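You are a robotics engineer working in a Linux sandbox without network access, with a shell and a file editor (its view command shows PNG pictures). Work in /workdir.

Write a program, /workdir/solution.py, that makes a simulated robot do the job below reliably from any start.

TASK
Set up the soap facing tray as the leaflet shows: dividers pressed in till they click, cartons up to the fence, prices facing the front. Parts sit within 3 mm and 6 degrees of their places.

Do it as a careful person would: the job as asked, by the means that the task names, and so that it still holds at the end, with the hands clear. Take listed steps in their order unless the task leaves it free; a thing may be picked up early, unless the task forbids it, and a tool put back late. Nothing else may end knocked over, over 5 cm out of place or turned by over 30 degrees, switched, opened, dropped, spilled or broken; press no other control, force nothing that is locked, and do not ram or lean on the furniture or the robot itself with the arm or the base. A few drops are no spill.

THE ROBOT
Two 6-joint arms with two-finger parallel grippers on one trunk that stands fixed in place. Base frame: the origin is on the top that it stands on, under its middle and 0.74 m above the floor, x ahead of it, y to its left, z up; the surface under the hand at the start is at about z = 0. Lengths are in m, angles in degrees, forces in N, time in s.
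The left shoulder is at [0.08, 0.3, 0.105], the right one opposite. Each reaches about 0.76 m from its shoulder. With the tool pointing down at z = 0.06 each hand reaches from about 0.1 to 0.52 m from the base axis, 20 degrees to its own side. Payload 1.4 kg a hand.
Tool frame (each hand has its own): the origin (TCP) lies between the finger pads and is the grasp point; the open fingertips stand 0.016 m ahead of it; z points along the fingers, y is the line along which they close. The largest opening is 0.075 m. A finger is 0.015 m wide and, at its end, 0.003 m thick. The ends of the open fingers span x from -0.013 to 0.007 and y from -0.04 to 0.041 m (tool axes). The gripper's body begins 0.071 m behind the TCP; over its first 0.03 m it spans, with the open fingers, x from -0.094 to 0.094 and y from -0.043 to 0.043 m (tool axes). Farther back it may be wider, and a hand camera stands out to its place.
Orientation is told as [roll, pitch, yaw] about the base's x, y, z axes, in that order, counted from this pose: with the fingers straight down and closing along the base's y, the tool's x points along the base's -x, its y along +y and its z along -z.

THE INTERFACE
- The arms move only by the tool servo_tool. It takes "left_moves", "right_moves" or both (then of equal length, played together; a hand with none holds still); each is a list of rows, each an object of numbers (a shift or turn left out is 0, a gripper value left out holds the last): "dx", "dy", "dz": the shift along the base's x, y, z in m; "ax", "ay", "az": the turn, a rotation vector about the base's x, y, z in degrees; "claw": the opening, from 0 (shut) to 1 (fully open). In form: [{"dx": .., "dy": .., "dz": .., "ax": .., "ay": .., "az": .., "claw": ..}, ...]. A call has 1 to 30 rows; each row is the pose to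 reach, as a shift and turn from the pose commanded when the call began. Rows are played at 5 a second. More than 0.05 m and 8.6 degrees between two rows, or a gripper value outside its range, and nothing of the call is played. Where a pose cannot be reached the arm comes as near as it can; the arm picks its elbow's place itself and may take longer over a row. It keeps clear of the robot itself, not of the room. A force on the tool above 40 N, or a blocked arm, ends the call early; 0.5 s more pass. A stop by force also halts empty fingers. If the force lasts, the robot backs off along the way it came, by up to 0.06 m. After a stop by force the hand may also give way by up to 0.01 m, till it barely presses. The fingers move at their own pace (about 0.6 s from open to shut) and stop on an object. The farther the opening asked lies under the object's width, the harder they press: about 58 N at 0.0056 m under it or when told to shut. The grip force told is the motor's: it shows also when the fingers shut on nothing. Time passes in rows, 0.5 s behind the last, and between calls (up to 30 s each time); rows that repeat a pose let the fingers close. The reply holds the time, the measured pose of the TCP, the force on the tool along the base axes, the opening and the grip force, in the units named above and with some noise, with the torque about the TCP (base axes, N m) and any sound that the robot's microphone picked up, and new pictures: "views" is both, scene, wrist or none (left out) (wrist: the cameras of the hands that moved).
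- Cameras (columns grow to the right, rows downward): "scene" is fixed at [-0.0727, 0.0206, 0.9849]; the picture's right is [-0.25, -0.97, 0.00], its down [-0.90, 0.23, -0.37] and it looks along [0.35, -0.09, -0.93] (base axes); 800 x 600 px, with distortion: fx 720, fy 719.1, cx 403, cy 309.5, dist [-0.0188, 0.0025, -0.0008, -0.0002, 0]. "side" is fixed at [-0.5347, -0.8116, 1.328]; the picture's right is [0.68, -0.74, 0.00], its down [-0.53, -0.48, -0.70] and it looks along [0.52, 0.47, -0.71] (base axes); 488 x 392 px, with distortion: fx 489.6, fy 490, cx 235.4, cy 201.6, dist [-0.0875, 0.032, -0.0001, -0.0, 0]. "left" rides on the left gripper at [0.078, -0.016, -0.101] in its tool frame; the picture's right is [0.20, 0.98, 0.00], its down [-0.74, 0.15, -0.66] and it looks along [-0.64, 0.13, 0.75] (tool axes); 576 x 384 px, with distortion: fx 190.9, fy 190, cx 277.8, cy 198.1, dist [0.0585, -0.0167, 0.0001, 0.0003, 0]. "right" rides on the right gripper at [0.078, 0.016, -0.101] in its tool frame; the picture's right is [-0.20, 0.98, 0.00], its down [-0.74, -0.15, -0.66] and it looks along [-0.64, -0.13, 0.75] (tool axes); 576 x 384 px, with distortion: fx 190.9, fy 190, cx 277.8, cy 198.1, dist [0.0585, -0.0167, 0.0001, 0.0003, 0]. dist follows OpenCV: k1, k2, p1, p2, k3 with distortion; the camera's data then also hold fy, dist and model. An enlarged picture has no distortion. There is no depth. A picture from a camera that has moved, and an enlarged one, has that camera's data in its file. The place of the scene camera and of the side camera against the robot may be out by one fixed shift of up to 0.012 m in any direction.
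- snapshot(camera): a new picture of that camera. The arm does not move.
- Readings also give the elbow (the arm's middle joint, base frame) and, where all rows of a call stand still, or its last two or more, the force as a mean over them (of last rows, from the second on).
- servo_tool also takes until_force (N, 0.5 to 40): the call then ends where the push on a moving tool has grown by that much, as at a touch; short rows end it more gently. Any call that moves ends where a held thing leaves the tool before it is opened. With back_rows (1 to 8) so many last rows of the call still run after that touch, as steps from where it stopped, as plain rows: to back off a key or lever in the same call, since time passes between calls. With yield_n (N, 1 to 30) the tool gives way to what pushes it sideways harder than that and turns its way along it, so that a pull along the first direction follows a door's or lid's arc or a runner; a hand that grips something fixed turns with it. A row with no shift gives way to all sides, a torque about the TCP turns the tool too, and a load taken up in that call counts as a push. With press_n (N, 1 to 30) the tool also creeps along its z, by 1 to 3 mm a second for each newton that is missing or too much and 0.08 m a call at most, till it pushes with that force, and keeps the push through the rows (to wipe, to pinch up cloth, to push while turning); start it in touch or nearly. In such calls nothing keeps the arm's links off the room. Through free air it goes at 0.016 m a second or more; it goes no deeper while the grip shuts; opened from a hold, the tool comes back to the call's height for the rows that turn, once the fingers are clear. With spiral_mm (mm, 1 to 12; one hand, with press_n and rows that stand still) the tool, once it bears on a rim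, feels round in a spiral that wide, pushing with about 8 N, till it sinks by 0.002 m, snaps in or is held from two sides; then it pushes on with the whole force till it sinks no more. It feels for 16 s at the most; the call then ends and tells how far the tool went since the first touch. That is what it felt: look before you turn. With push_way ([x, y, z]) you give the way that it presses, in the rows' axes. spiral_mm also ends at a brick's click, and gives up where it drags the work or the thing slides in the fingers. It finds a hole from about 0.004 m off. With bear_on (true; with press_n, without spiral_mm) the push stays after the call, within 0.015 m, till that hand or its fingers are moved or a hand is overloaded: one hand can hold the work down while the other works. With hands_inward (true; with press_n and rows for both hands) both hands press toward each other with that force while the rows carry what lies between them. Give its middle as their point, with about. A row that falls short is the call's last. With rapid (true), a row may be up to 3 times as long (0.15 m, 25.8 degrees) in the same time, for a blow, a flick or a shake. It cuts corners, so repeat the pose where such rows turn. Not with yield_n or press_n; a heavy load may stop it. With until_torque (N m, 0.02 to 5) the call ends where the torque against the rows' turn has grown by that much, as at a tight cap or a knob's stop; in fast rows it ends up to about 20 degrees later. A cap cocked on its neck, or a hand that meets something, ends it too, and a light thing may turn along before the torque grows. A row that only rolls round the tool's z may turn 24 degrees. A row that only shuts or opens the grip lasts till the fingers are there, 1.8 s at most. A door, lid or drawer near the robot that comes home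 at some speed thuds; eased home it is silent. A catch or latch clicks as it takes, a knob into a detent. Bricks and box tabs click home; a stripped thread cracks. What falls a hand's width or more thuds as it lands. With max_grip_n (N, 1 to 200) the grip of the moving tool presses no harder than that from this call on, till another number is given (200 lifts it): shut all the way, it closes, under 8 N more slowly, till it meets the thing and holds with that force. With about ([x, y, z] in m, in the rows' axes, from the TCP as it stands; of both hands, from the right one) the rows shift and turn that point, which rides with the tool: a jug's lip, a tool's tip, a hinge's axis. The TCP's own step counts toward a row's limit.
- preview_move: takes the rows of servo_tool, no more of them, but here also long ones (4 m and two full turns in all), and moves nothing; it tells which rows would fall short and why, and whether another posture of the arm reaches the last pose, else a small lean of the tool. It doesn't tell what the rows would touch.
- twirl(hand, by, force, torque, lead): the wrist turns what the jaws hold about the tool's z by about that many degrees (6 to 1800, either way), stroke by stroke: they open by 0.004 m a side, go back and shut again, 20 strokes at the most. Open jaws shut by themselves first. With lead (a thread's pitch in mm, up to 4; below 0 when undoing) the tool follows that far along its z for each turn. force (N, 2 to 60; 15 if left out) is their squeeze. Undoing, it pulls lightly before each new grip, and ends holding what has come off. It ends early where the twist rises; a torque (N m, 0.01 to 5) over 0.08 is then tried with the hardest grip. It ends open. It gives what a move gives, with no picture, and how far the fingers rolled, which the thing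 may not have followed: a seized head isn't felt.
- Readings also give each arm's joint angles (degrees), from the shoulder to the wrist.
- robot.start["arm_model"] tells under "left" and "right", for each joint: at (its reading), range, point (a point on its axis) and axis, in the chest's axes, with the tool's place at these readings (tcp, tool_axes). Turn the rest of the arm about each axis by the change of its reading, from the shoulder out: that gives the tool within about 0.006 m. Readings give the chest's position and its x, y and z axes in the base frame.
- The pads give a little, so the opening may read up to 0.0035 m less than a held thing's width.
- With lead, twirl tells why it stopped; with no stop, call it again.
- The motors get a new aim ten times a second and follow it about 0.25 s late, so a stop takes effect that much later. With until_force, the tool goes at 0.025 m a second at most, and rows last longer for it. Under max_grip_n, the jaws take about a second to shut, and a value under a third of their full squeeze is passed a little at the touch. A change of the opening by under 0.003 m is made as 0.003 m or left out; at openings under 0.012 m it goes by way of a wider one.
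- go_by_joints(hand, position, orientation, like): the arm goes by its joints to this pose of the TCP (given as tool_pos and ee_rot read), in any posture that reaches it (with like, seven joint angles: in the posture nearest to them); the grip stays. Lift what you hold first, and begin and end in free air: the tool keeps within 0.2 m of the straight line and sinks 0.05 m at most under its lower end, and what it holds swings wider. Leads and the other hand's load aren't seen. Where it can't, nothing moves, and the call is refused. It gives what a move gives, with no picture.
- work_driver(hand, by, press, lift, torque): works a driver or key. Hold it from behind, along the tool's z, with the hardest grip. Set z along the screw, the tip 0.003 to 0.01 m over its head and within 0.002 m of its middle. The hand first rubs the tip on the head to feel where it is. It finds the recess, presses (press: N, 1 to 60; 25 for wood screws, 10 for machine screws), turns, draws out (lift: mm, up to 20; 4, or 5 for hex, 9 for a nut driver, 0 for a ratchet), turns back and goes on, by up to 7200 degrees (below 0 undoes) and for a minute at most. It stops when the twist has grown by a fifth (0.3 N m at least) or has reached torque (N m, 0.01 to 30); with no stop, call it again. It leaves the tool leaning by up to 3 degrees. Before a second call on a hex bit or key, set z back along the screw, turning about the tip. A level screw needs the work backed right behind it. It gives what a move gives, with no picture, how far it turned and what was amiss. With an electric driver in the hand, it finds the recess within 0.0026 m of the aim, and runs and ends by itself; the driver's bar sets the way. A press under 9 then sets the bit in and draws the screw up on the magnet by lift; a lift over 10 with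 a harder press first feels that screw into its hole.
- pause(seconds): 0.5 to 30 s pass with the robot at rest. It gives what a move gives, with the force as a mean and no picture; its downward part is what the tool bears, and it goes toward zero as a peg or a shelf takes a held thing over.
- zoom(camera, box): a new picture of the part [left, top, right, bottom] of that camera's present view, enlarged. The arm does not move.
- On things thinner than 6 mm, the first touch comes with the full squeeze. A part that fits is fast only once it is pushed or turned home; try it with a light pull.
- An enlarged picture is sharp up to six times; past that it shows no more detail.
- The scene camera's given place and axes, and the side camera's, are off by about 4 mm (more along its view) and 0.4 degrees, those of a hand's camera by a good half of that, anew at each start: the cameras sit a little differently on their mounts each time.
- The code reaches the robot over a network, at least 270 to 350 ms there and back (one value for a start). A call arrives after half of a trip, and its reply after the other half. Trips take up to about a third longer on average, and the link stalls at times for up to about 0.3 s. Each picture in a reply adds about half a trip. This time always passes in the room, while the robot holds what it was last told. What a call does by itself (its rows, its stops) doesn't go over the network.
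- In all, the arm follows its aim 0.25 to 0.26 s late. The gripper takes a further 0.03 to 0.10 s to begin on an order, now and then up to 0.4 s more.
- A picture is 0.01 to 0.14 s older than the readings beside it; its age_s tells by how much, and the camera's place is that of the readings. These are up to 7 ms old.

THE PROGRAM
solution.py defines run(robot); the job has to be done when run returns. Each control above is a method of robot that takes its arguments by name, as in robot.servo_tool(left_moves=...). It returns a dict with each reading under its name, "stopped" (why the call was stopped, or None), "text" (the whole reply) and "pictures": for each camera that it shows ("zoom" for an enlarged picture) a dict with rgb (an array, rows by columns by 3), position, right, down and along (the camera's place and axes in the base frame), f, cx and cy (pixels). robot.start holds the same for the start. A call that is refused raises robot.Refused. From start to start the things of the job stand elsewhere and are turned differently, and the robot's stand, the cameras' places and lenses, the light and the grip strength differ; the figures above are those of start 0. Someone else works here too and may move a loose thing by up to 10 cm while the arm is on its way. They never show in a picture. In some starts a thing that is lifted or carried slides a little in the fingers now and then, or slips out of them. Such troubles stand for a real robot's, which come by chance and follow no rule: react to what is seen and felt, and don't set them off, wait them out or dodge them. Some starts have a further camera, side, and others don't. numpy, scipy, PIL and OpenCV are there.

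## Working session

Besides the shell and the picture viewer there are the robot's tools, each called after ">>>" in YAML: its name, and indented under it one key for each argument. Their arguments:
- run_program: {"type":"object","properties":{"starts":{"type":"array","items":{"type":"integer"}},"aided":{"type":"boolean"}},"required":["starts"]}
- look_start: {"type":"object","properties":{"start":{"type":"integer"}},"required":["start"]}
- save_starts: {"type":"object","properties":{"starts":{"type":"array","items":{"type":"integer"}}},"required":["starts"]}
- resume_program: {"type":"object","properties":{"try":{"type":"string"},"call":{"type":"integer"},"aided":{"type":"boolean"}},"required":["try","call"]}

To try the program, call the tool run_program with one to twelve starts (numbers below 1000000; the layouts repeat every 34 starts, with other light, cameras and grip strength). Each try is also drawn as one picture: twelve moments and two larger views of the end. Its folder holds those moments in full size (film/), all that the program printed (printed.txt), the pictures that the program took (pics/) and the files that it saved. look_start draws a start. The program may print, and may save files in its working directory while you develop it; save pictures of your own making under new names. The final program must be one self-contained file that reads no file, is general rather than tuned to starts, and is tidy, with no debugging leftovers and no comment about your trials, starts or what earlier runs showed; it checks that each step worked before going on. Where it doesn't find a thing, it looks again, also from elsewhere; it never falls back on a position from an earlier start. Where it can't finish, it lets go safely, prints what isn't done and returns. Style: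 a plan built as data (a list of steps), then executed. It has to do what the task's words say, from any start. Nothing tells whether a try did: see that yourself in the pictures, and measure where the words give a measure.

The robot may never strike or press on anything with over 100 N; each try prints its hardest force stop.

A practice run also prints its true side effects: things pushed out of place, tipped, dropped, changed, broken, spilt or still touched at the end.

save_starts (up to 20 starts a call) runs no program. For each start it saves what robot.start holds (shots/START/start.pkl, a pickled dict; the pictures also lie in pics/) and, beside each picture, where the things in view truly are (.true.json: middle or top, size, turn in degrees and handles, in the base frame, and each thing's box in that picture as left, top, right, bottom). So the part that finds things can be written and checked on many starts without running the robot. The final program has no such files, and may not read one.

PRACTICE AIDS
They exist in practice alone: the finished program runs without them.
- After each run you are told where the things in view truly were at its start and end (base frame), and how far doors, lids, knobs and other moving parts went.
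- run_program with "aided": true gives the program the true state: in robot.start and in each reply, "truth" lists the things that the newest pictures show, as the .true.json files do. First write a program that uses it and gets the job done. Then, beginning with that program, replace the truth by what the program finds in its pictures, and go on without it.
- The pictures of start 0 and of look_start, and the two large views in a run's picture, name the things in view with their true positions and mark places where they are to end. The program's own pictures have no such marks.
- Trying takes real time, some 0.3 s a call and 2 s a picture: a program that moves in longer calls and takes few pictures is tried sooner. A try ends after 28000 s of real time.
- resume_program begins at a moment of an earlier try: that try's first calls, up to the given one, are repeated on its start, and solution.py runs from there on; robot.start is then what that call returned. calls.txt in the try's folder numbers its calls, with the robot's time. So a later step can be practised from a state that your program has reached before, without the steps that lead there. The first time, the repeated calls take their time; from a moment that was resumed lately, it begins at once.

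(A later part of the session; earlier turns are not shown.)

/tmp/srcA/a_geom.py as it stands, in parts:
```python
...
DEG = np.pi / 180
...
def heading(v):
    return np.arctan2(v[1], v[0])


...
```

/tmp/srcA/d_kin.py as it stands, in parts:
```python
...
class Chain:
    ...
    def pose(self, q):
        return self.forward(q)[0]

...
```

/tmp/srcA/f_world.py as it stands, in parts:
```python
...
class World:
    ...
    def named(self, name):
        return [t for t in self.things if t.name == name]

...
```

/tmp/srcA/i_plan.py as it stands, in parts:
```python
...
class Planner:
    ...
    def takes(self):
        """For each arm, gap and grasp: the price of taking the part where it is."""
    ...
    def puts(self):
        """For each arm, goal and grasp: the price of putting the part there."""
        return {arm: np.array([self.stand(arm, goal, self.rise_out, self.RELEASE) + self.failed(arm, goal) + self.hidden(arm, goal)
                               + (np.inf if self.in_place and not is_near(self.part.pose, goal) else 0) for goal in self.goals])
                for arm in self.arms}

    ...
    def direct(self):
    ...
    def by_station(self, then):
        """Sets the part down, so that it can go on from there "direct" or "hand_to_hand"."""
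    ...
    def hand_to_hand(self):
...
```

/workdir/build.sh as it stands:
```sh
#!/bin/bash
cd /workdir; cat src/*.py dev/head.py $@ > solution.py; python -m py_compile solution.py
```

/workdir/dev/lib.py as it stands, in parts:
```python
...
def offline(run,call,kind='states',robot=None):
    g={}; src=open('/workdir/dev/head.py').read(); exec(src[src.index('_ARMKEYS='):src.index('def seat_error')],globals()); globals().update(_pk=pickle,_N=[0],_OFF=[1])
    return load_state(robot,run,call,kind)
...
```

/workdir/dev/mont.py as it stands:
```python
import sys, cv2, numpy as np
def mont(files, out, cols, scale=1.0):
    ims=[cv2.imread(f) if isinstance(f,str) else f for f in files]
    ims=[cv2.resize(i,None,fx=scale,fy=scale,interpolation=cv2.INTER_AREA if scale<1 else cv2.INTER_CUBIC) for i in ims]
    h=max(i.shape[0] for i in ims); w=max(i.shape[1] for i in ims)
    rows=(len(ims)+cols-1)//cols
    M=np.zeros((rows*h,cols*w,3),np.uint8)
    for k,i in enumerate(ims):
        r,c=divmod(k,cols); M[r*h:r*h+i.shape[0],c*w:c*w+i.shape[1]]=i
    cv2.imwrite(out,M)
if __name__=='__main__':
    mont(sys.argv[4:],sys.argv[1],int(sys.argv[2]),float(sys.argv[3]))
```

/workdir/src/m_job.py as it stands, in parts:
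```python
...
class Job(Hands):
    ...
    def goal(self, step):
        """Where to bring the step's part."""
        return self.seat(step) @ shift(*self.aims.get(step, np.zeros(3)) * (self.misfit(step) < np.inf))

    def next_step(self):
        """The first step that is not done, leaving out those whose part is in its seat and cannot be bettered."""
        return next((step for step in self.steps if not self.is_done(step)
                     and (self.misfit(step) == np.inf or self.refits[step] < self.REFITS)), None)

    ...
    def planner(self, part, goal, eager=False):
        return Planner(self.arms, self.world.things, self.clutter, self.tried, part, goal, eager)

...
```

View /workdir/runs/035_start177/pics/837_scene.png

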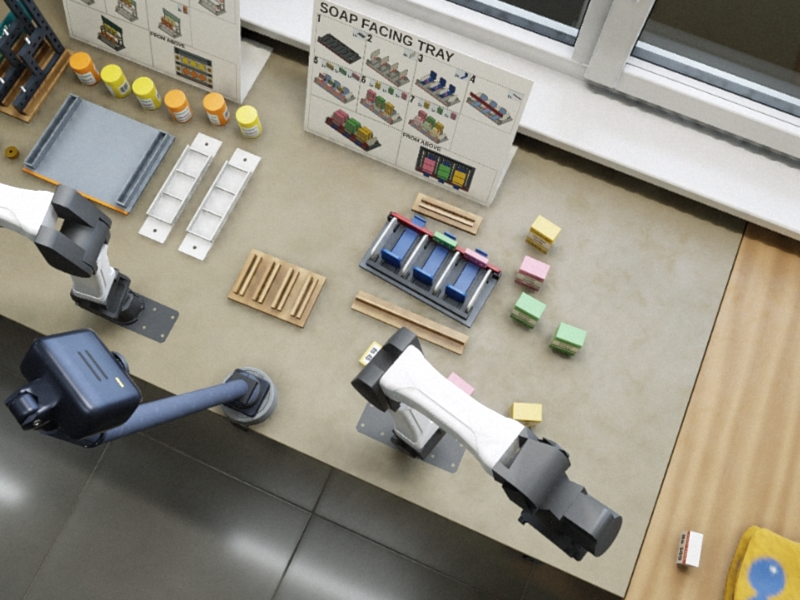

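```bash
cd /workdir; cat dev/lib.py | head -40; ./build.sh; cd dev; export OMP_NUM_THREADS=1; for s in 1 2; do SEED=$s python t_plan2.py 7; done
```

```text
import glob,sys,time,pickle,json
sys.path.insert(0,'/workdir/dev')
SCORES=[]
def trace(*a):
    if len(sys.argv)==2: print(*a)
for _f in sorted(glob.glob(__import__('os').environ.get('SRC','/workdir/src')+'/*.py')): exec(compile(open(_f).read(),_f,'exec'))
from mont import mont
from truth import truth,start
def overlay(view,things,chosen=None,scale=1,gamma=1.0,im=None,col=(0,255,0)):
    if im is None:
        im=(255*(view.rgb[...,::-1]/255.)**gamma).astype(np.uint8)
        im=cv2.resize(im,None,fx=scale,fy=scale,interpolation=cv2.INTER_CUBIC)
    e=Edges(view,things,chosen or things,pitch=2)
    for u in e.uv:
        x,y=np.rint((u+.5)*scale-.5).astype(int); im[y:y+1+(scale>1),x:x+1+(scale>1)]=col
    return im
def true_things(T):
    out=[]
    for t in T:
        n=t['name']; c=t['centre']; P=shift(*c)@turn(Z,t['yaw']*DEG)
        if 'base' in n: out.append(Thing('tray',shift(c[0],c[1],0)@turn(Z,t['yaw']*DEG)))
        elif 'ticket' in n: out.append(Thing(n.split()[0]+' ticket',P@turn(X,-t['tilt']*DEG)))
        elif 'carton' in n: out.append(Thing(n.split()[0]+' carton',P))
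        else: out.append(Thing(n.split()[-1],P))
    return out
def logcall(*a): pass
def loglook(*a): pass
def save_case(*a): pass
def offline(run,call,kind='states',robot=None):
    g={}; src=open('/workdir/dev/head.py').read(); exec(src[src.index('_ARMKEYS='):src.index('def seat_error')],globals()); globals().update(_pk=pickle,_N=[0],_OFF=[1])
    return load_state(robot,run,call,kind)
np.set_printoptions(linewidth=200,suppress=True,precision=2)
def seat_error(*a): return ''
import os
def picture_of(run,call):
    d=f'/workdir/runs/{run}'; calls=[int(l.split()[0]) for l in open(d+'/texts.txt') if l.split()[1] in('zoom','snapshot')]
    files=sorted((f for f in glob.glob(d+'/pics/*.json') if not os.path.basename(f).startswith('000')),key=lambda f:int(os.path.basename(f).split('_')[0]))
    f=files[calls.index(call)]; P=json.load(open(f)); P['rgb']=cv2.imread(f[:-4]+'png')[...,::-1].copy(); return P
divider right w 0.004 gap 0.009 rise 0.03 0.036 tool z [ 0.    0.17 -0.98] at [ 0. -1. 15.] to [ 0.36 -0.31  0.03] [ 0.17 -0.02 -0.98]
divider right w 0.004 gap 0.009 rise 0.03 0.03 tool z [ 0.    0.17 -0.98] at [ 0. -1. 15.] to [ 0.36 -0.24  0.03] [ 0.17 -0.02 -0.98]
divider right w 0.004 gap 0.009 rise 0.03 0.03 tool z [ 0.    0.17 -0.98] at [ 0. -1. 15.] to [ 0.37 -0.17  0.03] [ 0.17 -0.02 -0.98]
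divider right w 0.004 gap 0.009 rise 0.03 0.036 tool z [ 0.    0.34 -0.94] at [ 0. -2. 15.] to [ 0.38 -0.1   0.03] [ 0.34 -0.04 -0.94]
sled right w 0.0049999999999999975 gap 0.009 rise 0.03 0.05399999999999999 tool z [-0.34  0.   -0.94] at [ 2. 55. 22.] to [ 0.38 -0.28  0.04] [-0.04 -0.34 -0.94]
sled right w 0.042 gap 0.009 rise 0.03 0.05399999999999999 tool z [ 0.   -0.64 -0.77] at [ 0. 59. 21.] to [ 0.39 -0.21  0.04] [ 0.64 -0.08 -0.77]
sled left w 0.042 gap 0.009 rise 0.03 0.03 tool z [ 0.    0.34 -0.94] at [ 0. 52. 22.] to [0.34 0.03 0.03] [-0.   -0.34 -0.94]
sled right w 0.042 gap 0.009 rise 0.03 0.05399999999999999 tool z [ 0.   -0.17 -0.98] at [ 0. 56. 22.] to [ 0.4  -0.14  0.04] [ 0.17 -0.02 -0.98]
fence right w 0.004 gap 0.009 rise 0.03 0.047999999999999994 tool z [-0.17  0.   -0.98] at [ 2.  0. 15.] to [ 0.42 -0.21  0.03] [ 0.02  0.17 -0.98]
pink ticket right w 0.05 gap 0.009 rise 0.03 0.03 tool z [ 0.    0.17 -0.98] at [ 0. -1. 29.] to [ 0.47 -0.32  0.04] [ 0.15 -0.09 -0.98]
pink ticket right w 0.048 gap 0.009 rise 0.03 0.03 tool z [0. 1. 0.] at [  0. -12.   0.] to [ 0.14 -0.09  0.01] [-0.  0. -1.]
pink ticket left w 0.048 gap 0.009 rise 0.03 None tool z [0. 1. 0.] at [  0. -12.  -6.] to [ 0.25 -0.01  0.13] [-0.15 -0.6  -0.79]
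pink ticket right w 0.010400000000000001 gap None rise None 0.041999999999999996 tool z [ 0.17  0.   -0.98] at [-2.  0. 18.] to [ 0.41 -0.28  0.04] [ 0.02  0.17 -0.98]
green ticket left w 0.048 gap 0.009 rise 0.03 None tool z [0.   0.98 0.17] at [  0. -13.  -8.] to [ 0.18 -0.03  0.13] [-0.18 -0.75 -0.64]
green ticket right w 0.010400000000000001 gap None rise None 0.041999999999999996 tool z [ 0.34  0.   -0.94] at [-4.  0. 18.] to [ 0.42 -0.21  0.04] [ 0.04  0.34 -0.94]
yellow ticket left w 0.048 gap 0.009 rise 0.03 None tool z [0.   0.94 0.34] at [  0. -13.  -5.] to [ 0.2  -0.08  0.13] [-0.34 -0.73 -0.59]
yellow ticket right w 0.010400000000000001 gap None rise None 0.041999999999999996 tool z [ 0.34  0.   -0.94] at [-4.  0. 18.] to [ 0.43 -0.14  0.04] [ 0.04  0.34 -0.94]
pink carton right w 0.05 gap 0.009 rise 0.03 0.05999999999999999 tool z [ 0.    0.17 -0.98] at [ 0. -1. 29.] to [ 0.39 -0.28  0.05] [ 0.17 -0.02 -0.98]
green carton right w 0.05 gap 0.009 rise 0.03 0.05999999999999999 tool z [ 0.    0.17 -0.98] at [ 0. -1. 29.] to [ 0.4  -0.21  0.05] [ 0.17 -0.02 -0.98]
yellow carton right w 0.05 gap 0.009 rise 0.03 0.05999999999999999 tool z [ 0.    0.34 -0.94] at [ 0. -2. 29.] to [ 0.41 -0.14  0.05] [ 0.34 -0.04 -0.94]
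pink carton left w 0.03 gap 0.0055 rise 0.03 0.03 tool z [ 0.77  0.   -0.64] at [-17.   0.   3.] to [ 0.43 -0.01  0.04] [ 0.38 -0.66 -0.64]
pink carton right w 0.05 gap 0.009 rise 0.03 0.08999999999999998 tool z [ 0.    0.34 -0.94] at [ 0. -2. 29.] to [ 0.36 -0.27  0.05] [ 0.34 -0.04 -0.94]
green carton right w 0.05 gap 0.009 rise 0.03 0.08999999999999998 tool z [ 0.    0.34 -0.94] at [ 0. -2. 29.] to [ 0.37 -0.2   0.05] [ 0.34 -0.04 -0.94]
yellow carton right w 0.05 gap 0.009 rise 0.03 0.08999999999999998 tool z [ 0.    0.34 -0.94] at [ 0. -2. 29.] to [ 0.38 -0.13  0.05] [ 0.34 -0.04 -0.94]
7 13s  d:R d:R d:R d:R s:R s:R s:L>R f:R t:(carton)R6.2>R4.2>LR t:LR t:LR c:R c:R c:R c:L5.8>R c:R c:R
divider right w 0.004 gap 0.009 rise 0.03 0.036 tool z [ 0.    0.17 -0.98] at [ 0. -1. 15.] to [ 0.36 -0.31  0.03] [ 0.17 -0.02 -0.98]
divider right w 0.004 gap 0.009 rise 0.03 0.03 tool z [ 0.    0.17 -0.98] at [ 0. -1. 15.] to [ 0.36 -0.24  0.03] [ 0.17 -0.02 -0.98]
divider right w 0.004 gap 0.009 rise 0.03 0.03 tool z [ 0.    0.17 -0.98] at [ 0. -1. 15.] to [ 0.37 -0.17  0.03] [ 0.17 -0.02 -0.98]
divider right w 0.004 gap 0.009 rise 0.03 0.036 tool z [ 0.    0.17 -0.98] at [ 0. -1. 15.] to [ 0.38 -0.1   0.03] [ 0.17 -0.02 -0.98]
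sled right w 0.0049999999999999975 gap 0.009 rise 0.03 0.05399999999999999 tool z [-0.34  0.   -0.94] at [ 2. 55. 22.] to [ 0.38 -0.28  0.04] [-0.04 -0.34 -0.94]
sled right w 0.042 gap 0.009 rise 0.03 0.05399999999999999 tool z [ 0.   -0.64 -0.77] at [ 0. 59. 21.] to [ 0.39 -0.21  0.04] [ 0.64 -0.08 -0.77]
sled left w 0.042 gap 0.009 rise 0.03 0.03 tool z [ 0.    0.34 -0.94] at [ 0. 52. 22.] to [0.34 0.03 0.03] [-0.   -0.34 -0.94]
sled right w 0.042 gap 0.009 rise 0.03 0.05399999999999999 tool z [ 0.   -0.17 -0.98] at [ 0. 56. 22.] to [ 0.4  -0.14  0.04] [ 0.17 -0.02 -0.98]
fence right w 0.004 gap 0.009 rise 0.03 0.047999999999999994 tool z [-0.17  0.   -0.98] at [ 2.  0. 15.] to [ 0.42 -0.21  0.03] [ 0.02  0.17 -0.98]
pink ticket right w 0.05 gap 0.009 rise 0.03 0.03 tool z [ 0.    0.17 -0.98] at [ 0. -1. 29.] to [ 0.47 -0.32  0.04] [ 0.15 -0.09 -0.98]
pink ticket right w 0.048 gap 0.009 rise 0.03 0.03 tool z [0. 1. 0.] at [  0. -12.   0.] to [ 0.14 -0.09  0.01] [-0.  0. -1.]
pink ticket left w 0.048 gap 0.009 rise 0.03 None tool z [0. 1. 0.] at [  0. -12.  -6.] to [ 0.24 -0.02  0.14] [-0.06 -0.69 -0.73]
pink ticket right w 0.010400000000000001 gap None rise None 0.041999999999999996 tool z [ 0.17  0.   -0.98] at [-2.  0. 18.] to [ 0.41 -0.28  0.04] [ 0.02  0.17 -0.98]
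green ticket left w 0.048 gap 0.009 rise 0.03 None tool z [0.   0.98 0.17] at [  0. -13.  -8.] to [ 0.18 -0.03  0.13] [-0.18 -0.75 -0.64]
green ticket right w 0.010400000000000001 gap None rise None 0.041999999999999996 tool z [ 0.34  0.   -0.94] at [-4.  0. 18.] to [ 0.42 -0.21  0.04] [ 0.04  0.34 -0.94]
yellow ticket left w 0.048 gap 0.009 rise 0.03 None tool z [0.   0.94 0.34] at [  0. -13.  -5.] to [ 0.22 -0.01  0.13] [-0.29 -0.74 -0.61]
yellow ticket right w 0.010400000000000001 gap None rise None 0.041999999999999996 tool z [ 0.34  0.   -0.94] at [-4.  0. 18.] to [ 0.43 -0.14  0.04] [ 0.04  0.34 -0.94]
pink carton right w 0.05 gap 0.009 rise 0.03 0.05999999999999999 tool z [ 0.    0.17 -0.98] at [ 0. -1. 29.] to [ 0.39 -0.28  0.05] [ 0.17 -0.02 -0.98]
green carton right w 0.05 gap 0.009 rise 0.03 0.05999999999999999 tool z [ 0.    0.17 -0.98] at [ 0. -1. 29.] to [ 0.4  -0.21  0.05] [ 0.17 -0.02 -0.98]
yellow carton right w 0.05 gap 0.009 rise 0.03 0.05999999999999999 tool z [ 0.    0.34 -0.94] at [ 0. -2. 29.] to [ 0.41 -0.14  0.05] [ 0.34 -0.04 -0.94]
pink carton right w 0.05 gap 0.009 rise 0.03 0.03 tool z [ 0.   -0.34 -0.94] at [ 0.  2. 29.] to [ 0.17 -0.14  0.04] [ 0.34 -0.   -0.94]
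pink carton right w 0.05 gap 0.009 rise 0.03 0.08999999999999998 tool z [ 0.   -0.34 -0.94] at [ 0.  2. 29.] to [ 0.36 -0.27  0.05] [ 0.34 -0.04 -0.94]
green carton right w 0.05 gap 0.009 rise 0.03 0.08999999999999998 tool z [ 0.    0.34 -0.94] at [ 0. -2. 29.] to [ 0.37 -0.2   0.05] [ 0.34 -0.04 -0.94]
yellow carton right w 0.05 gap 0.009 rise 0.03 0.08999999999999998 tool z [ 0.    0.34 -0.94] at [ 0. -2. 29.] to [ 0.38 -0.13  0.05] [ 0.34 -0.04 -0.94]
7 14s  d:R d:R d:R d:R s:R s:R s:L>R f:R t:(carton)R6.1>R4.2>LR t:LR t:LR c:R c:R c:R c:R4.2>R c:R c:R
```

>>> run_program:
  starts: [177,188]
  aided: true

```text
start 177: the program ran to its end; ended at 1563 s after 736 calls; force stops 0; side effects: none; picture: runs/036_start177/film.png
truly, at the start (base frame, m): facing tray base middle [0.372, -0.204, 0.016], turned 83.0 degrees; pull sled middle [0.425, 0.155, 0.027], turned 102.0 degrees; pull sled middle [0.434, 0.056, 0.027], turned -83.0 degrees; pull sled middle [0.41, -0.028, 0.027], turned -97.0 degrees; front fence middle [0.494, -0.187, 0.023], turned -90.0 degrees; pink price ticket middle [0.292, -0.354, 0.005], turned 11.0 degrees; pink soap carton middle [0.161, -0.345, 0.036], turned -105.0 degrees; pink soap carton middle [0.429, -0.388, 0.036], turned -91.0 degrees; green price ticket middle [0.232, -0.065, 0.005], turned 160.0 degrees; green soap carton middle [0.334, -0.495, 0.036], turned -88.0 degrees; green soap carton middle [0.356, -0.407, 0.036], turned -97.0 degrees; yellow price ticket middle [0.165, -0.173, 0.005], turned 168.0 degrees; yellow soap carton middle [0.169, -0.472, 0.036], turned -70.0 degrees; yellow soap carton middle [0.513, -0.379, 0.036], turned -102.0 degrees; lane divider middle [0.213, 0.112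, 0.033], turned -89.0 degrees; lane divider middle [0.213, 0.072, 0.033], turned -89.0 degrees
truly, at the end (base frame, m): facing tray base middle [0.372, -0.204, 0.016], turned 83.0 degrees; pull sled middle [0.392, -0.206, 0.037], turned 83.0 degrees; pull sled middle [0.4, -0.136, 0.037], turned 83.0 degrees; pull sled middle [0.384, -0.275, 0.037], turned 83.0 degrees; front fence middle [0.421, -0.209, 0.028], turned -97.0 degrees; pink price ticket middle [0.412, -0.279, 0.04], turned 83.0 degrees; pink soap carton middle [0.161, -0.345, 0.036], turned -105.0 degrees; pink soap carton middle [0.429, -0.388, 0.036], turned -91.0 degrees; green price ticket middle [0.421, -0.209, 0.04], turned 84.0 degrees; green soap carton middle [0.334, -0.495, 0.036], turned -88.0 degrees; green soap carton middle [0.356, -0.407, 0.036], turned -97.0 degrees; yellow price ticket middle [0.165, -0.173, 0.005], turned 168.0 degrees; yellow soap carton middle [0.169, -0.472, 0.036], turned -70.0 degrees; yellow soap carton middle [0.513, -0.379, 0.036], turned -102.0 degrees; lane divider middle [0.382, -0.099, 0.033], turned -97.0 degrees; lane divider middle [0.373, -0.169, 0.033], turned -97.0 degrees
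At the yellow ticket: no hand can bring the yellow ticket to its place.
At the yellow ticket: no hand can bring the yellow ticket to its place.
At the yellow ticket: no hand can bring the yellow ticket to its place.
At the yellow ticket: no hand can bring the yellow ticket to its place.
At the yellow ticket: no hand can bring the yellow ticket to its place.
At the yellow ticket: no hand can bring the yellow ticket to its place.
At the yellow ticket: no hand can bring the yellow ticket to its place.
At the yellow ticket: no hand can bring the yellow ticket to its place.
At the yellow ticket: no hand can bring the yellow ticket to its place.
At the yellow ticket: no hand can bring the yellow ticket to its place.
At the yellow ticket: no hand can bring the yellow ticket to its place.
At the yellow ticket: no hand can bring the yellow ticket to its place.
At the yellow ticket: no hand can bring the yellow ticket to its place.
At the yellow ticket: no hand can bring the yellow ticket to its place.
At the yellow ticket: no hand can bring the yellow ticket to its place.
At the yellow ticket: no hand can bring the yellow ticket to its place.
At the yellow ticket: no hand can bring the yellow ticket to its place.
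At the yellow ticket: no hand can bring the yellow ticket to its place.
Giving up: the yellow ticket cannot be brought to its place.
Not done: the yellow ticket at (70, -49.4, 40) mm on the tray.
Not done: the pink carton at (-70, -27.8, 50) mm on the tray.
Not done: the green carton at (0, -27.8, 50) mm on the tray.
Not done: the yellow carton at (70, -27.8, 50) mm on the tray.
Not done: the pink carton at (-70, 3.2, 50) mm on the tray.
Not done: the green carton at (0, 3.2, 50) mm on the tray.
Not done: the yellow carton at (70, 3.2, 50) mm on the tray.

start 188: the program ran to its end; ended at 1497 s after 792 calls; force stops 0; side effects: none; picture: runs/036_start188/film.png
truly, at the start (base frame, m): facing tray base middle [0.37, -0.006, 0.016], turned -90.0 degrees; pull sled middle [0.476, 0.342, 0.027], turned -96.0 degrees; pull sled middle [0.457, 0.252, 0.027], turned -88.0 degrees; pull sled middle [0.455, 0.176, 0.027], turned -93.0 degrees; front fence middle [0.506, 0.015, 0.023], turned -85.0 degrees; pink price ticket middle [0.227, -0.326, 0.005], turned 69.0 degrees; pink soap carton middle [0.19, -0.139, 0.036], turned -70.0 degrees; pink soap carton middle [0.442, -0.222, 0.036], turned -81.0 degrees; green price ticket middle [0.191, 0.141, 0.005], turned -39.0 degrees; green soap carton middle [0.306, -0.214, 0.036], turned -110.0 degrees; green soap carton middle [0.383, -0.25, 0.036], turned -81.0 degrees; yellow price ticket middle [0.198, 0.275, 0.005], turned -167.0 degrees; yellow soap carton middle [0.168, -0.253, 0.036], turned -59.0 degrees; yellow soap carton middle [0.57, -0.265, 0.036], turned 43.0 degrees; lane divider middle [0.298, 0.333, 0.033], turned -89.0 degrees; lane divider middle [0.299, 0.293, 0.033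], turned -89.0 degrees
truly, at the end (base frame, m): facing tray base middle [0.37, -0.006, 0.016], turned -90.0 degrees; pull sled middle [0.348, 0.064, 0.037], turned -90.0 degrees; pull sled middle [0.35, -0.077, 0.037], turned -90.0 degrees; pull sled middle [0.35, -0.007, 0.037], turned -90.0 degrees; front fence middle [0.32, -0.006, 0.028], turned -90.0 degrees; pink price ticket middle [0.32, 0.063, 0.04], turned -90.0 degrees; pink soap carton middle [0.341, 0.064, 0.05], turned -89.0 degrees; pink soap carton middle [0.372, 0.065, 0.05], turned -89.0 degrees; green price ticket middle [0.32, -0.008, 0.04], turned -89.0 degrees; green soap carton middle [0.373, -0.006, 0.05], turned -90.0 degrees; green soap carton middle [0.341, -0.006, 0.05], turned -90.0 degrees; yellow price ticket middle [0.32, -0.077, 0.04], turned -89.0 degrees; yellow soap carton middle [0.373, -0.075, 0.05], turned 91.0 degrees; yellow soap carton middle [0.342, -0.076, 0.05], turned 90.0 degrees; lane divider middle [0.372, 0.099, 0.033], turned -90.0 degrees; lane divider middle [0.372, 0.029, 0.033], turned -90.0 degrees
```

```bash
cd /workdir; grep -n "=====\|route\|TROUBLE\|FORGET\|astray" runs/036_start177/trace.txt | tail -50 | head -30; ls runs/036_start177/states | sort -n | tail -22; cat dev/t_route.py; grep -n "yellow" runs/036_start177/trace.txt | head -20
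```

```text
2481:[716] astray yellow (212, 100) 0.54 [225, 222, 200, 195] [(0.23, 'carton', [507.0, 353.0, 45.0], [-0.5, -0.3, -0.8]), (0.19, 'carton', [507.0, 355.0, 44.0], [0.2, 0.5, -0.8]), (0.15, 'carton', [508.0, 352.0, 46.0], [-0.4, -0.4, -0.8])]
2482:[716] ===== ('yellow ticket', (70, -49.4, 40)) 15 1424
2483:[716] TROUBLE no hand can bring the yellow ticket to its place
2498:[719] astray pink (219, 114) 0.2 [] []
2499:[719] astray pink (91, 71) 0.17 [29, 28, 26, 25] []
2500:[719] astray pink (179, 109) 0.15 [] []
2501:[719] astray pink (194, 74) 0.12 [] []
2502:[719] astray pink (166, 23) 0.07 [] []
2511:[720] astray yellow (114, 77) 0.9 [1753, 1749, 1745, 1733] [(0.2, 'carton', [481.0, 547.0, 21.0], [1.0, -0.1, -0.0]), (0.2, 'carton', [479.0, 543.0, 25.0], [-1.0, -0.1, 0.1]), (0.18, 'carton', [472.0, 551.0, 43.0], [-0.3, 0.0, 1.0])]
2520:[720] astray yellow (145, 87) 0.87 [1756, 1744, 1735, 1723] [(0.2, 'carton', [473.0, 530.0, 37.0], [-0.3, -0.8, 0.5]), (0.19, 'carton', [478.0, 542.0, 24.0], [1.0, 0.0, 0.0]), (0.18, 'carton', [471.0, 550.0, 44.0], [-0.3, 0.0, 1.0])]
2529:[721] astray yellow (247, 116) 0.84 [854, 849, 827, 821] [(0.42, 'carton', [501.0, 264.0, 44.0], [0.5, -0.0, -0.9]), (0.24, 'carton', [504.0, 266.0, 44.0], [-0.3, 0.3, 0.9]), (0.23, 'carton', [501.0, 274.0, 47.0], [0.6, -0.2, -0.8])]
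2538:[721] astray yellow (175, 99) 0.55 [1388, 1377, 1291, 1263] [(0.14, 'carton', [478.0, 488.0, 34.0], [-0.8, -0.6, 0.1]), (0.13, 'carton', [475.0, 507.0, 45.0], [-0.3, -0.6, 0.8]), (0.12, 'carton', [480.0, 539.0, 16.0], [0.1, 1.0, -0.1])]
2545:[721] astray yellow (212, 100) 0.55 [238, 237, 221, 208] [(0.22, 'carton', [508.0, 352.0, 44.0], [-0.5, -0.3, -0.8]), (0.21, 'carton', [509.0, 355.0, 44.0], [0.3, 0.5, -0.8]), (0.19, 'carton', [511.0, 352.0, 43.0], [0.2, 0.6, -0.8])]
2546:[721] ===== ('yellow ticket', (70, -49.4, 40)) 16 1444
2547:[721] TROUBLE no hand can bring the yellow ticket to its place
2562:[724] astray pink (219, 114) 0.2 [] []
2563:[724] astray pink (91, 71) 0.17 [29, 27, 27, 25] []
2564:[724] astray pink (179, 109) 0.15 [] []
2565:[724] astray pink (192, 73) 0.12 [] []
2566:[724] astray pink (166, 23) 0.07 [] []
2575:[725] astray yellow (114, 77) 0.9 [1752, 1738, 1737, 1729] [(0.21, 'carton', [479.0, 543.0, 24.0], [-1.0, -0.0, 0.0]), (0.18, 'carton', [471.0, 551.0, 42.0], [-0.2, 0.1, 1.0]), (0.17, 'carton', [479.0, 551.0, 23.0], [1.0, 0.0, -0.1])]
2584:[725] astray yellow (145, 87) 0.87 [1759, 1751, 1742, 1737] [(0.2, 'carton', [479.0, 542.0, 26.0], [-1.0, -0.0, 0.0]), (0.18, 'carton', [468.0, 522.0, 42.0], [0.7, 0.4, 0.6]), (0.17, 'carton', [476.0, 535.0, 33.0], [-0.2, -0.8, 0.6])]
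2593:[726] astray yellow (247, 116) 0.84 [858, 850, 830, 819] [(0.35, 'carton', [503.0, 267.0, 44.0], [0.6, -0.0, -0.8]), (0.23, 'carton', [501.0, 274.0, 47.0], [0.5, -0.2, -0.8]), (0.23, 'carton', [501.0, 274.0, 47.0], [0.5, -0.2, -0.8])]
2595:[726] astray yellow (212, 100) 0.54 [458] [(0.11, 'carton', [520.0, 305.0, 25.0], [-1.0, 0.0, -0.1])]
2604:[726] astray yellow (175, 99) 0.52 [1411, 1288, 1265, 1265] [(0.13, 'carton', [480.0, 490.0, 32.0], [0.7, 0.7, 0.1]), (0.11, 'carton', [480.0, 539.0, 17.0], [0.0, 1.0, -0.1]), (0.11, 'carton', [486.0, 505.0, 22.0], [1.0, 0.1, 0.0])]
2605:[726] ===== ('yellow ticket', (70, -49.4, 40)) 17 1464
2606:[726] TROUBLE no hand can bring the yellow ticket to its place
2621:[729] astray pink (219, 114) 0.19 [] []
2622:[729] astray pink (91, 72) 0.18 [28, 27, 27, 27] []
2623:[729] astray pink (179, 109) 0.16 [] []
503.pkl
588.pkl
608.pkl
636.pkl
651.pkl
656.pkl
661.pkl
666.pkl
671.pkl
676.pkl
681.pkl
686.pkl
691.pkl
696.pkl
701.pkl
706.pkl
711.pkl
716.pkl
721.pkl
726.pkl
731.pkl
736.pkl
from fake import *
run,call,*step=sys.argv[1].split(); J=offline(run,int(call),robot=Replay); step=J.next_step(); print(step)
t0=time.time()
try: J.route(step)
except Trouble as t: print(t)
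print(round(time.time()-t0),'s')
26:[14] yellow [('carton', 1.29), ('carton', 0.9), ('carton', 0.82), ('carton', 0.55)]
28:[14] yellow [('carton', 0.9), ('carton', 0.82), ('carton', 0.55), ('carton', 0.52)]
35:[17]    flips yellow carton 0.02 [0.19 0.19] [0.21 0.19]
36:[17]    flips yellow carton 0.02 [0.14 0.15] [0.16 0.15]
37:[17]    flips yellow carton 0.02 [0.12 0.11] [0.14 0.11]
38:[17]    flips yellow carton 0.02 [0.15 0.18] [0.17 0.18]
39:[17]    flips yellow carton 0.02 [0.14 0.08] [0.16 0.08]
40:[17]    flips yellow carton 0.02 [0.07 0.07] [0.09 0.07]
41:[17]    flips yellow carton 0.02 [0.2 0.2] [0.22 0.2 ]
42:[17]    flips yellow carton 0.02 [0.1 0.1] [0.12 0.1 ]
43:[17] astray yellow (140, 86) 0.9 [1696, 1681, 1667, 1664] [(0.19, 'carton', [473.0, 530.0, 39.0], [-0.4, -0.8, 0.5]), (0.18, 'carton', [472.0, 526.0, 42.0], [-0.7, -0.4, 0.5]), (0.18, 'carton', [477.0, 539.0, 22.0], [-1.0, -0.1, 0.1])]
44:[18]    flips yellow carton 0.02 [0.34 0.3 ] [0.36 0.3 ]
45:[18]    flips yellow carton 0.02 [0.13 0.13] [0.15 0.13]
46:[18]    flips yellow carton 0.02 [0.11 0.14] [0.13 0.14]
47:[18]    flips yellow carton 0.02 [0.24 0.24] [0.26 0.24]
48:[18]    flips yellow carton 0.02 [0.18 0.16] [0.2  0.16]
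49:[18]    flips yellow carton 0.02 [0.21 0.2 ] [0.23 0.2 ]
50:[18]    flips yellow carton 0.02 [0.14 0.16] [0.16 0.16]
51:[18]    flips yellow carton 0.02 [0.24 0.17] [0.26 0.17]
52:[18]    flips yellow ticket 0.02 [0.16 0.21 0.2  0.16] [ 0.    0.39  0.38 -0.03]
```

```bash
cd /workdir/dev; export OMP_NUM_THREADS=1; cat > t_177.py <<'EOF'
from fake import *
J=offline('036_start177',656,robot=Replay); step=J.next_step(); print(step)
for t in J.world.things: print(t.name,np.round(t.place,3),round(heading(t.pose[:3,0])/DEG),np.round(t.pose[2,:3],2),t.astray,t.doubt)
part=J.world.named('yellow ticket')[0]
for eager in (False,True):
    P=J.planner(part,J.goal(step),eager)
    for a in J.arms: print(a.side,eager,'takes',np.isfinite(P.takes[a].min(0)).sum(),P.takes[a].min(),'puts',np.isfinite(P.puts[a].min(0)).sum(),P.puts[a].min())
    print(P.direct[0],P.hand_to_hand[0],len(P.stations),P.by_station('direct')[0],P.by_station('hand_to_hand')[0])
print([np.round(a.offset.state[:10],3) for a in J.arms])
EOF
python t_177.py x y; grep -n "route\|=====" ../runs/036_start177/trace.txt | grep -v "yellow ticket', (70, -49.4, 40)) [2-9]" | head -60 | cut -c1-220
```

```text
('yellow ticket', (70, -49.4, 40))
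leaflet [ 0.54 -0.04 -0.  ] -91 [0. 0. 1.] False 0.0016
tray [ 0.36 -0.19  0.  ] 83 [0. 0. 1.] False 0.0016
stand [ 0.49 -0.18  0.  ] -90 [-0.  0.  1.] False 0.0016
fence [ 0.41 -0.2   0.03] -97 [-0. -0.  1.] False 0.0004
rack [0.21 0.06 0.  ] -89 [-0. -0.  1.] False 0.0016
divider [ 0.37 -0.09  0.03] -97 [-0. -0.  1.] False 0.0008
divider [ 0.37 -0.16  0.03] -97 [-0. -0.  1.] False 0.0008
divider [ 0.36 -0.23  0.03] -97 [-0. -0.  1.] False 0.0008
divider [ 0.35 -0.3   0.03] -97 [-0. -0.  1.] False 0.0008
rail [ 0.25 -0.2   0.  ] -90 [-0.  0.  1.] False 0.0016
sled [ 0.38 -0.27  0.04] 83 [0. 0. 1.] False 0.0004
sled [ 0.39 -0.13  0.04] 83 [0. 0. 1.] False 0.0004
sled [ 0.39 -0.2   0.04] 83 [0. 0. 1.] False 0.0004
pink carton [ 0.42 -0.38  0.04] 89 [0. 0. 1.] False 0.0016
pink ticket [ 0.41 -0.27  0.04] 83 [0. 0. 1.] False 0.0004
green carton [ 0.35 -0.4   0.04] 83 [-0.  0.  1.] False 0.0016
green ticket [ 0.41 -0.2   0.04] 86 [0. 0. 1.] False 0.0004
green carton [ 0.33 -0.48  0.04] 93 [-0.  0.  1.] False 0.0016
yellow carton [ 0.51 -0.37  0.04] 78 [-0. -0.  1.] False 0.0016
yellow ticket [0.59 0.46 0.02] 90 [ 0.   -0.41  0.91] True 0.002
left False takes 18 0.28171875764710375 puts 4 1.139842443831493
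right False takes 0 inf puts 13 0.3477765856506634
inf inf 0 inf inf
left True takes 113 0.27895648088861635 puts 19 0.8931422598580998
right True takes 0 inf puts 71 0.2535681814616188
inf inf 0 inf inf
[array([ 0.  ,  0.02, -0.  ,  0.09, -0.  , -0.03,  0.  ,  0.  ,  0.  , -0.01]), array([-0.01, -0.01,  0.01,  0.03, -0.03,  0.04,  0.01, -0.  ,  0.01, -0.01])]
149:[40] ===== ('divider', (-105, 3.4, 33)) 1 119
150:[40] route 0.4 divider [0.207 0.002 0.033] [('right', [[-1.0, -0.0, -0.0], [0.0, 0.0, -1.0], [0.0, 0.0, 0.01]])] last  
235:[77] ===== ('divider', (-35, 3.4, 33)) 1 187
236:[77] route 0.4 divider [0.206 0.042 0.033] [('right', [[-1.0, -0.0, -0.0], [0.0, 0.17, -0.98], [0.0, -0.0, 0.01]])] last  
320:[114] ===== ('divider', (35, 3.4, 33)) 1 252
321:[114] route 0.4 divider [0.206 0.082 0.033] [('right', [[-1.0, -0.0, -0.0], [0.0, 0.17, -0.98], [0.0, -0.0, 0.01]])] last  
403:[148] ===== ('divider', (105, 3.4, 33)) 1 310
404:[148] route 0.5 divider [0.205 0.122 0.033] [('right', [[-1.0, -0.0, -0.0], [0.0, 0.17, -0.98], [0.0, -0.0, 0.01]])] last  
492:[186] ===== ('sled', (-70, -21, 37)) 1 371
493:[186] route 1.1 sled [ 0.402 -0.018  0.027] [('right', [[-0.0, -1.0, -0.0], [-0.34, 0.0, -0.94], [0.0, 0.05, 0.02]])] last  
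585:[226] ===== ('sled', (0, -21, 37)) 1 432
586:[226] route 1.5 sled [0.417 0.165 0.027] [('right', [[1.0, 0.0, 0.0], [0.0, -0.64, -0.77], [0.0, 0.06, 0.02]])] last  
713:[294] ===== ('sled', (0, -21, 37)) 2 532
714:[294] route 0.7 sled [ 0.384 -0.196  0.037] [('right', [[0.0, 1.0, 0.0], [0.17, 0.0, -0.98], [-0.0, 0.05, 0.02]])] last in place 
784:[314] ===== ('sled', (70, -21, 37)) 1 571
785:[314] route 2.4 sled [0.427 0.066 0.027] [('left', [[-1.0, -0.0, -0.0], [0.0, 0.34, -0.94], [0.0, 0.05, 0.02]])] [0.325 0.045 0.027]  
862:[348] ===== ('sled', (70, -21, 37)) 2 623
863:[348] route 0.5 sled [0.326 0.045 0.027] [('right', [[1.0, 0.0, 0.0], [0.0, -0.17, -0.98], [0.0, 0.06, 0.02]])] last  
947:[379] ===== ('fence', (0, -49.4, 27.5)) 1 675
948:[379] route 0.5 fence [ 0.487 -0.177  0.022] [('right', [[-0.0, -1.0, -0.0], [-0.17, 0.0, -0.98], [0.0, 0.0, 0.02]])] last  
1045:[418] ===== ('pink ticket', (-70, -49.4, 40)) 1 734
1046:[418] route 4.9 pink ticket [ 0.285 -0.345  0.005] [('right', [[0.0, 0.0, 1.0], [0.34, 0.94, 0.0], [-0.02, -0.01, 0.0]])] [0.325 0.09  0.005]  
1123:[446] ===== ('pink ticket', (-70, -49.4, 40)) 2 787
1124:[446] route 2.4 pink ticket [0.326 0.092 0.005] [('left', [[1.0, 0.0, 0.0], [0.0, 1.0, 0.0], [0.0, -0.01, -0.01]]), ('right', [[0.0, 1.0, 0.0], [0.17, 0.0, -0.98], [-0.0, 0.0, 0.02]])] last  
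1232:[503] ===== ('green ticket', (0, -49.4, 40)) 1 892
1233:[503] route 2.6 green ticket [ 0.224 -0.056  0.005] [('left', [[-1.0, -0.0, -0.0], [0.0, 0.94, 0.34], [0.0, -0.01, -0.01]]), ('right', [[0.0, 1.0, 0.0], [0.34, 0.0, -0.94], [-0.0, 0.0, 0.02]])] last  
1374:[588] ===== ('green ticket', (0, -49.4, 40)) 2 1030
1375:[588] route 0.4 green ticket [ 0.414 -0.203  0.04 ] [('right', [[0.0, 1.0, 0.0], [0.17, 0.0, -0.98], [-0.0, 0.0, 0.02]])] last in place 
1450:[608] ===== ('green ticket', (0, -49.4, 40)) 3 1066
1451:[608] route 0.4 green ticket [ 0.415 -0.203  0.04 ] [('right', [[0.0, 1.0, 0.0], [0.17, 0.0, -0.98], [-0.0, 0.0, 0.02]])] last in place 
1536:[636] ===== ('yellow ticket', (70, -49.4, 40)) 1 1114
2177:[691] ===== ('yellow ticket', (70, -49.4, 40)) 10 1324
2236:[696] ===== ('yellow ticket', (70, -49.4, 40)) 11 1343
2295:[701] ===== ('yellow ticket', (70, -49.4, 40)) 12 1363
2354:[706] ===== ('yellow ticket', (70, -49.4, 40)) 13 1383
2418:[711] ===== ('yellow ticket', (70, -49.4, 40)) 14 1403
2482:[716] ===== ('yellow ticket', (70, -49.4, 40)) 15 1424
2546:[721] ===== ('yellow ticket', (70, -49.4, 40)) 16 1444
2605:[726] ===== ('yellow ticket', (70, -49.4, 40)) 17 1464
2669:[731] ===== ('yellow ticket', (70, -49.4, 40)) 18 1482
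2728:[736] ===== ('yellow ticket', (70, -49.4, 40)) 19 1502
```

```bash
cd /workdir; grep -n "astray\|FORGET\|^\[[0-9]*\] \(yellow\|pink\|green\|blue\)\|^\[[0-9]*\]     \[" runs/036_start177/trace.txt | head -40 | cut -c1-260; grep -n "yellow ticket" runs/036_start177/trace.txt | grep -v flips | head -20 | cut -c1-200; for r in runs/03[0-4]_* runs/036_start188; do [ -f $r/trace.txt ] && echo $r $(awk '/=====/{exit} /\] astray/{n++} END{print n+0}' $r/trace.txt) $(grep -c "\] astray" $r/trace.txt); done 2>/dev/null | tr '\n' ';'
```

```text
8:[11] blue [('sled', 1.53), ('sled', 1.52), ('sled', 1.51), ('sled', 1.51)]
9:[12]     [('sled', 1.37, 0.87), ('sled', 1.37, 0.87), ('sled', 1.42, 0.85), ('sled', 1.42, 0.85)]
10:[12] blue [('sled', 1.53), ('sled', 1.52), ('sled', 1.49), ('sled', 1.48)]
11:[12]     [('sled', 1.37, 0.87), ('sled', 1.37, 0.87), ('sled', 1.36, 0.86), ('sled', 1.35, 0.85)]
12:[12] blue [('sled', 1.49), ('sled', 1.48), ('sled', 0.98), ('sled', 0.98)]
13:[12]     [('sled', 1.36, 0.86), ('sled', 1.35, 0.85)]
14:[12] pink [('carton', 1.32), ('ticket', 1.05), ('carton', 0.66), ('ticket', 0.48)]
15:[13]     [('carton', 1.32, 0.72), ('ticket', 1.31, 0.61)]
16:[13] pink [('ticket', 1.05), ('carton', 0.66), ('ticket', 0.38)]
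17:[13]     [('ticket', 1.31, 0.61)]
18:[13] pink []
19:[13]     []
20:[13] green [('carton', 1.36), ('carton', 1.35), ('ticket', 1.11), ('carton', 0.77)]
21:[14]     [('carton', 1.33, 0.79), ('carton', 1.36, 0.76), ('ticket', 1.34, 0.64)]
22:[14] green [('carton', 1.36), ('ticket', 1.11), ('carton', 0.77), ('ticket', 0.36)]
23:[14]     [('carton', 1.33, 0.79), ('ticket', 1.34, 0.64)]
24:[14] green [('carton', 1.36), ('carton', 0.18)]
25:[14]     [('carton', 1.33, 0.79)]
26:[14] yellow [('carton', 1.29), ('carton', 0.9), ('carton', 0.82), ('carton', 0.55)]
27:[14]     [('carton', 1.32, 0.67)]
28:[14] yellow [('carton', 0.9), ('carton', 0.82), ('carton', 0.55), ('carton', 0.52)]
29:[16]     [('carton', 0.49, 0.63), ('carton', 0.53, 0.59)]
30:[16] astray pink (219, 114) 0.2 [] []
31:[16] astray pink (179, 109) 0.15 [] []
32:[16] astray pink (192, 73) 0.12 [] []
33:[16] astray pink (166, 23) 0.08 [] []
34:[16] astray pink (537, 145) 0.05 [] []
43:[17] astray yellow (140, 86) 0.9 [1696, 1681, 1667, 1664] [(0.19, 'carton', [473.0, 530.0, 39.0], [-0.4, -0.8, 0.5]), (0.18, 'carton', [472.0, 526.0, 42.0], [-0.7, -0.4, 0.5]), (0.18, 'carton', [477.0, 539.0, 22.0], [-1.0, -0.1, 0.1])]
54:[18] astray yellow (247, 116) 0.84 [862, 843, 834, 825] [(0.34, 'carton', [498.0, 270.0, 42.0], [0.4, 0.1, 0.9]), (0.23, 'carton', [499.0, 271.0, 45.0], [0.5, 0.1, -0.8]), (0.22, 'carton', [507.0, 269.0, 43.0], [-0.3, 0.3, 0.9])]
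63:[18] astray yellow (171, 97) 0.57 [1411, 1404, 1286, 1281] [(0.16, 'carton', [487.0, 503.0, 24.0], [1.0, 0.0, 0.1]), (0.15, 'carton', [463.0, 515.0, 37.0], [0.4, 0.7, 0.5]), (0.14, 'carton', [484.0, 495.0, 31.0], [0.7, 0.7, 0.1])]
73:[18] astray yellow (212, 100) 0.54 [449, 328, 327, 326] [(0.22, 'carton', [512.0, 311.0, 25.0], [-1.0, -0.1, 0.1]), (0.16, 'ticket', [524.0, 371.0, 20.0], [0.4, 0.9, -0.2]), (0.16, 'ticket', [521.0, 373.0, 20.0], [-0.4, 0.9, -0.1])]
82:[19] astray yellow (192, 63) 0.38 [276, 276, 267, 264] [(0.45, 'ticket', [583.0, 454.0, 28.0], [-0.8, 0.5, 0.4]), (0.37, 'ticket', [585.0, 451.0, 24.0], [-0.4, 0.5, 0.8]), (0.37, 'ticket', [588.0, 454.0, 12.0], [-0.1, 0.4, 0.9])]
91:[36] pink []
92:[36]     []
93:[36] yellow [('carton', 0.85), ('carton', 0.84), ('carton', 0.81), ('carton', 0.53)]
94:[38]     [('carton', 0.51, 0.59), ('carton', 0.55, 0.62), ('carton', 0.56, 0.63)]
95:[38] astray pink (219, 114) 0.19 [] []
96:[38] astray pink (91, 71) 0.17 [28, 26, 24, 24] []
97:[38] astray pink (179, 109) 0.15 [] []
98:[38] astray pink (192, 73) 0.11 [] []
1536:[636] ===== ('yellow ticket', (70, -49.4, 40)) 1 1114
1634:[644] TROUBLE no hand can bring the yellow ticket to its place
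1644:[649]    inspect yellow ticket 0.49 0.42 [ 0.  -0.1 -1.1] 
1692:[651] ===== ('yellow ticket', (70, -49.4, 40)) 2 1175
1693:[651] TROUBLE no hand can bring the yellow ticket to its place
1703:[654]    inspect yellow ticket 0.5 0.42 [ 0.1 -0.   1.9] 
1751:[656] ===== ('yellow ticket', (70, -49.4, 40)) 3 1194
1752:[656] TROUBLE no hand can bring the yellow ticket to its place
1762:[659]    inspect yellow ticket 0.48 0.42 [0.1 0.1 4.1] 
1810:[661] ===== ('yellow ticket', (70, -49.4, 40)) 4 1212
1811:[661] TROUBLE no hand can bring the yellow ticket to its place
1821:[664]    inspect yellow ticket 0.49 0.42 [-0.1 -0.2 -6. ] 
1869:[666] ===== ('yellow ticket', (70, -49.4, 40)) 5 1229
1870:[666] TROUBLE no hand can bring the yellow ticket to its place
1880:[669]    inspect yellow ticket 0.5 0.42 [0.2 0.3 6.7] 
1928:[671] ===== ('yellow ticket', (70, -49.4, 40)) 6 1247
1929:[671] TROUBLE no hand can bring the yellow ticket to its place
1939:[674]    inspect yellow ticket 0.5 0.42 [-0.2 -0.3 -6.9] 
1991:[676] ===== ('yellow ticket', (70, -49.4, 40)) 7 1266
1992:[676] TROUBLE no hand can bring the yellow ticket to its place
runs/030_start35 0 1;runs/030_start46 0 0;runs/030_start50 0 0;runs/030_start56 0 1;runs/030_start57 0 0;runs/030_start59 0 0;runs/030_start60 0 0;runs/030_start62 0 0;runs/030_start63 0 0;runs/030_start65 0 0;runs/030_start66 0 0;runs/030_start67 0 3;runs/031_start57 0 0;runs/031_start67 0 1;runs/031_start68 0 0;runs/031_start70 0 0;runs/031_start71 2 2;runs/031_start72 0 0;runs/031_start73 0 0;runs/031_start74 0 0;runs/031_start76 0 0;runs/031_start77 0 3;runs/033_start120 12 68;runs/033_start136 0 0;runs/033_start137 0 0;runs/033_start138 0 0;runs/033_start139 2 2;runs/033_start140 0 0;runs/033_start141 0 0;runs/033_start142 0 0;runs/033_start143 0 0;runs/033_start144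 0 0;runs/033_start145 0 1;runs/033_start148 0 1;runs/034_start152 0 1;runs/034_start158 0 1;runs/034_start159 0 0;runs/034_start161 0 0;runs/034_start162 0 0;runs/034_start163 0 1;runs/034_start164 0 0;runs/034_start165 0 1;runs/034_start166 0 1;runs/034_start167 0 0;runs/034_start168 0 0;runs/034_start169 0 0;runs/036_start188 10 65;
```

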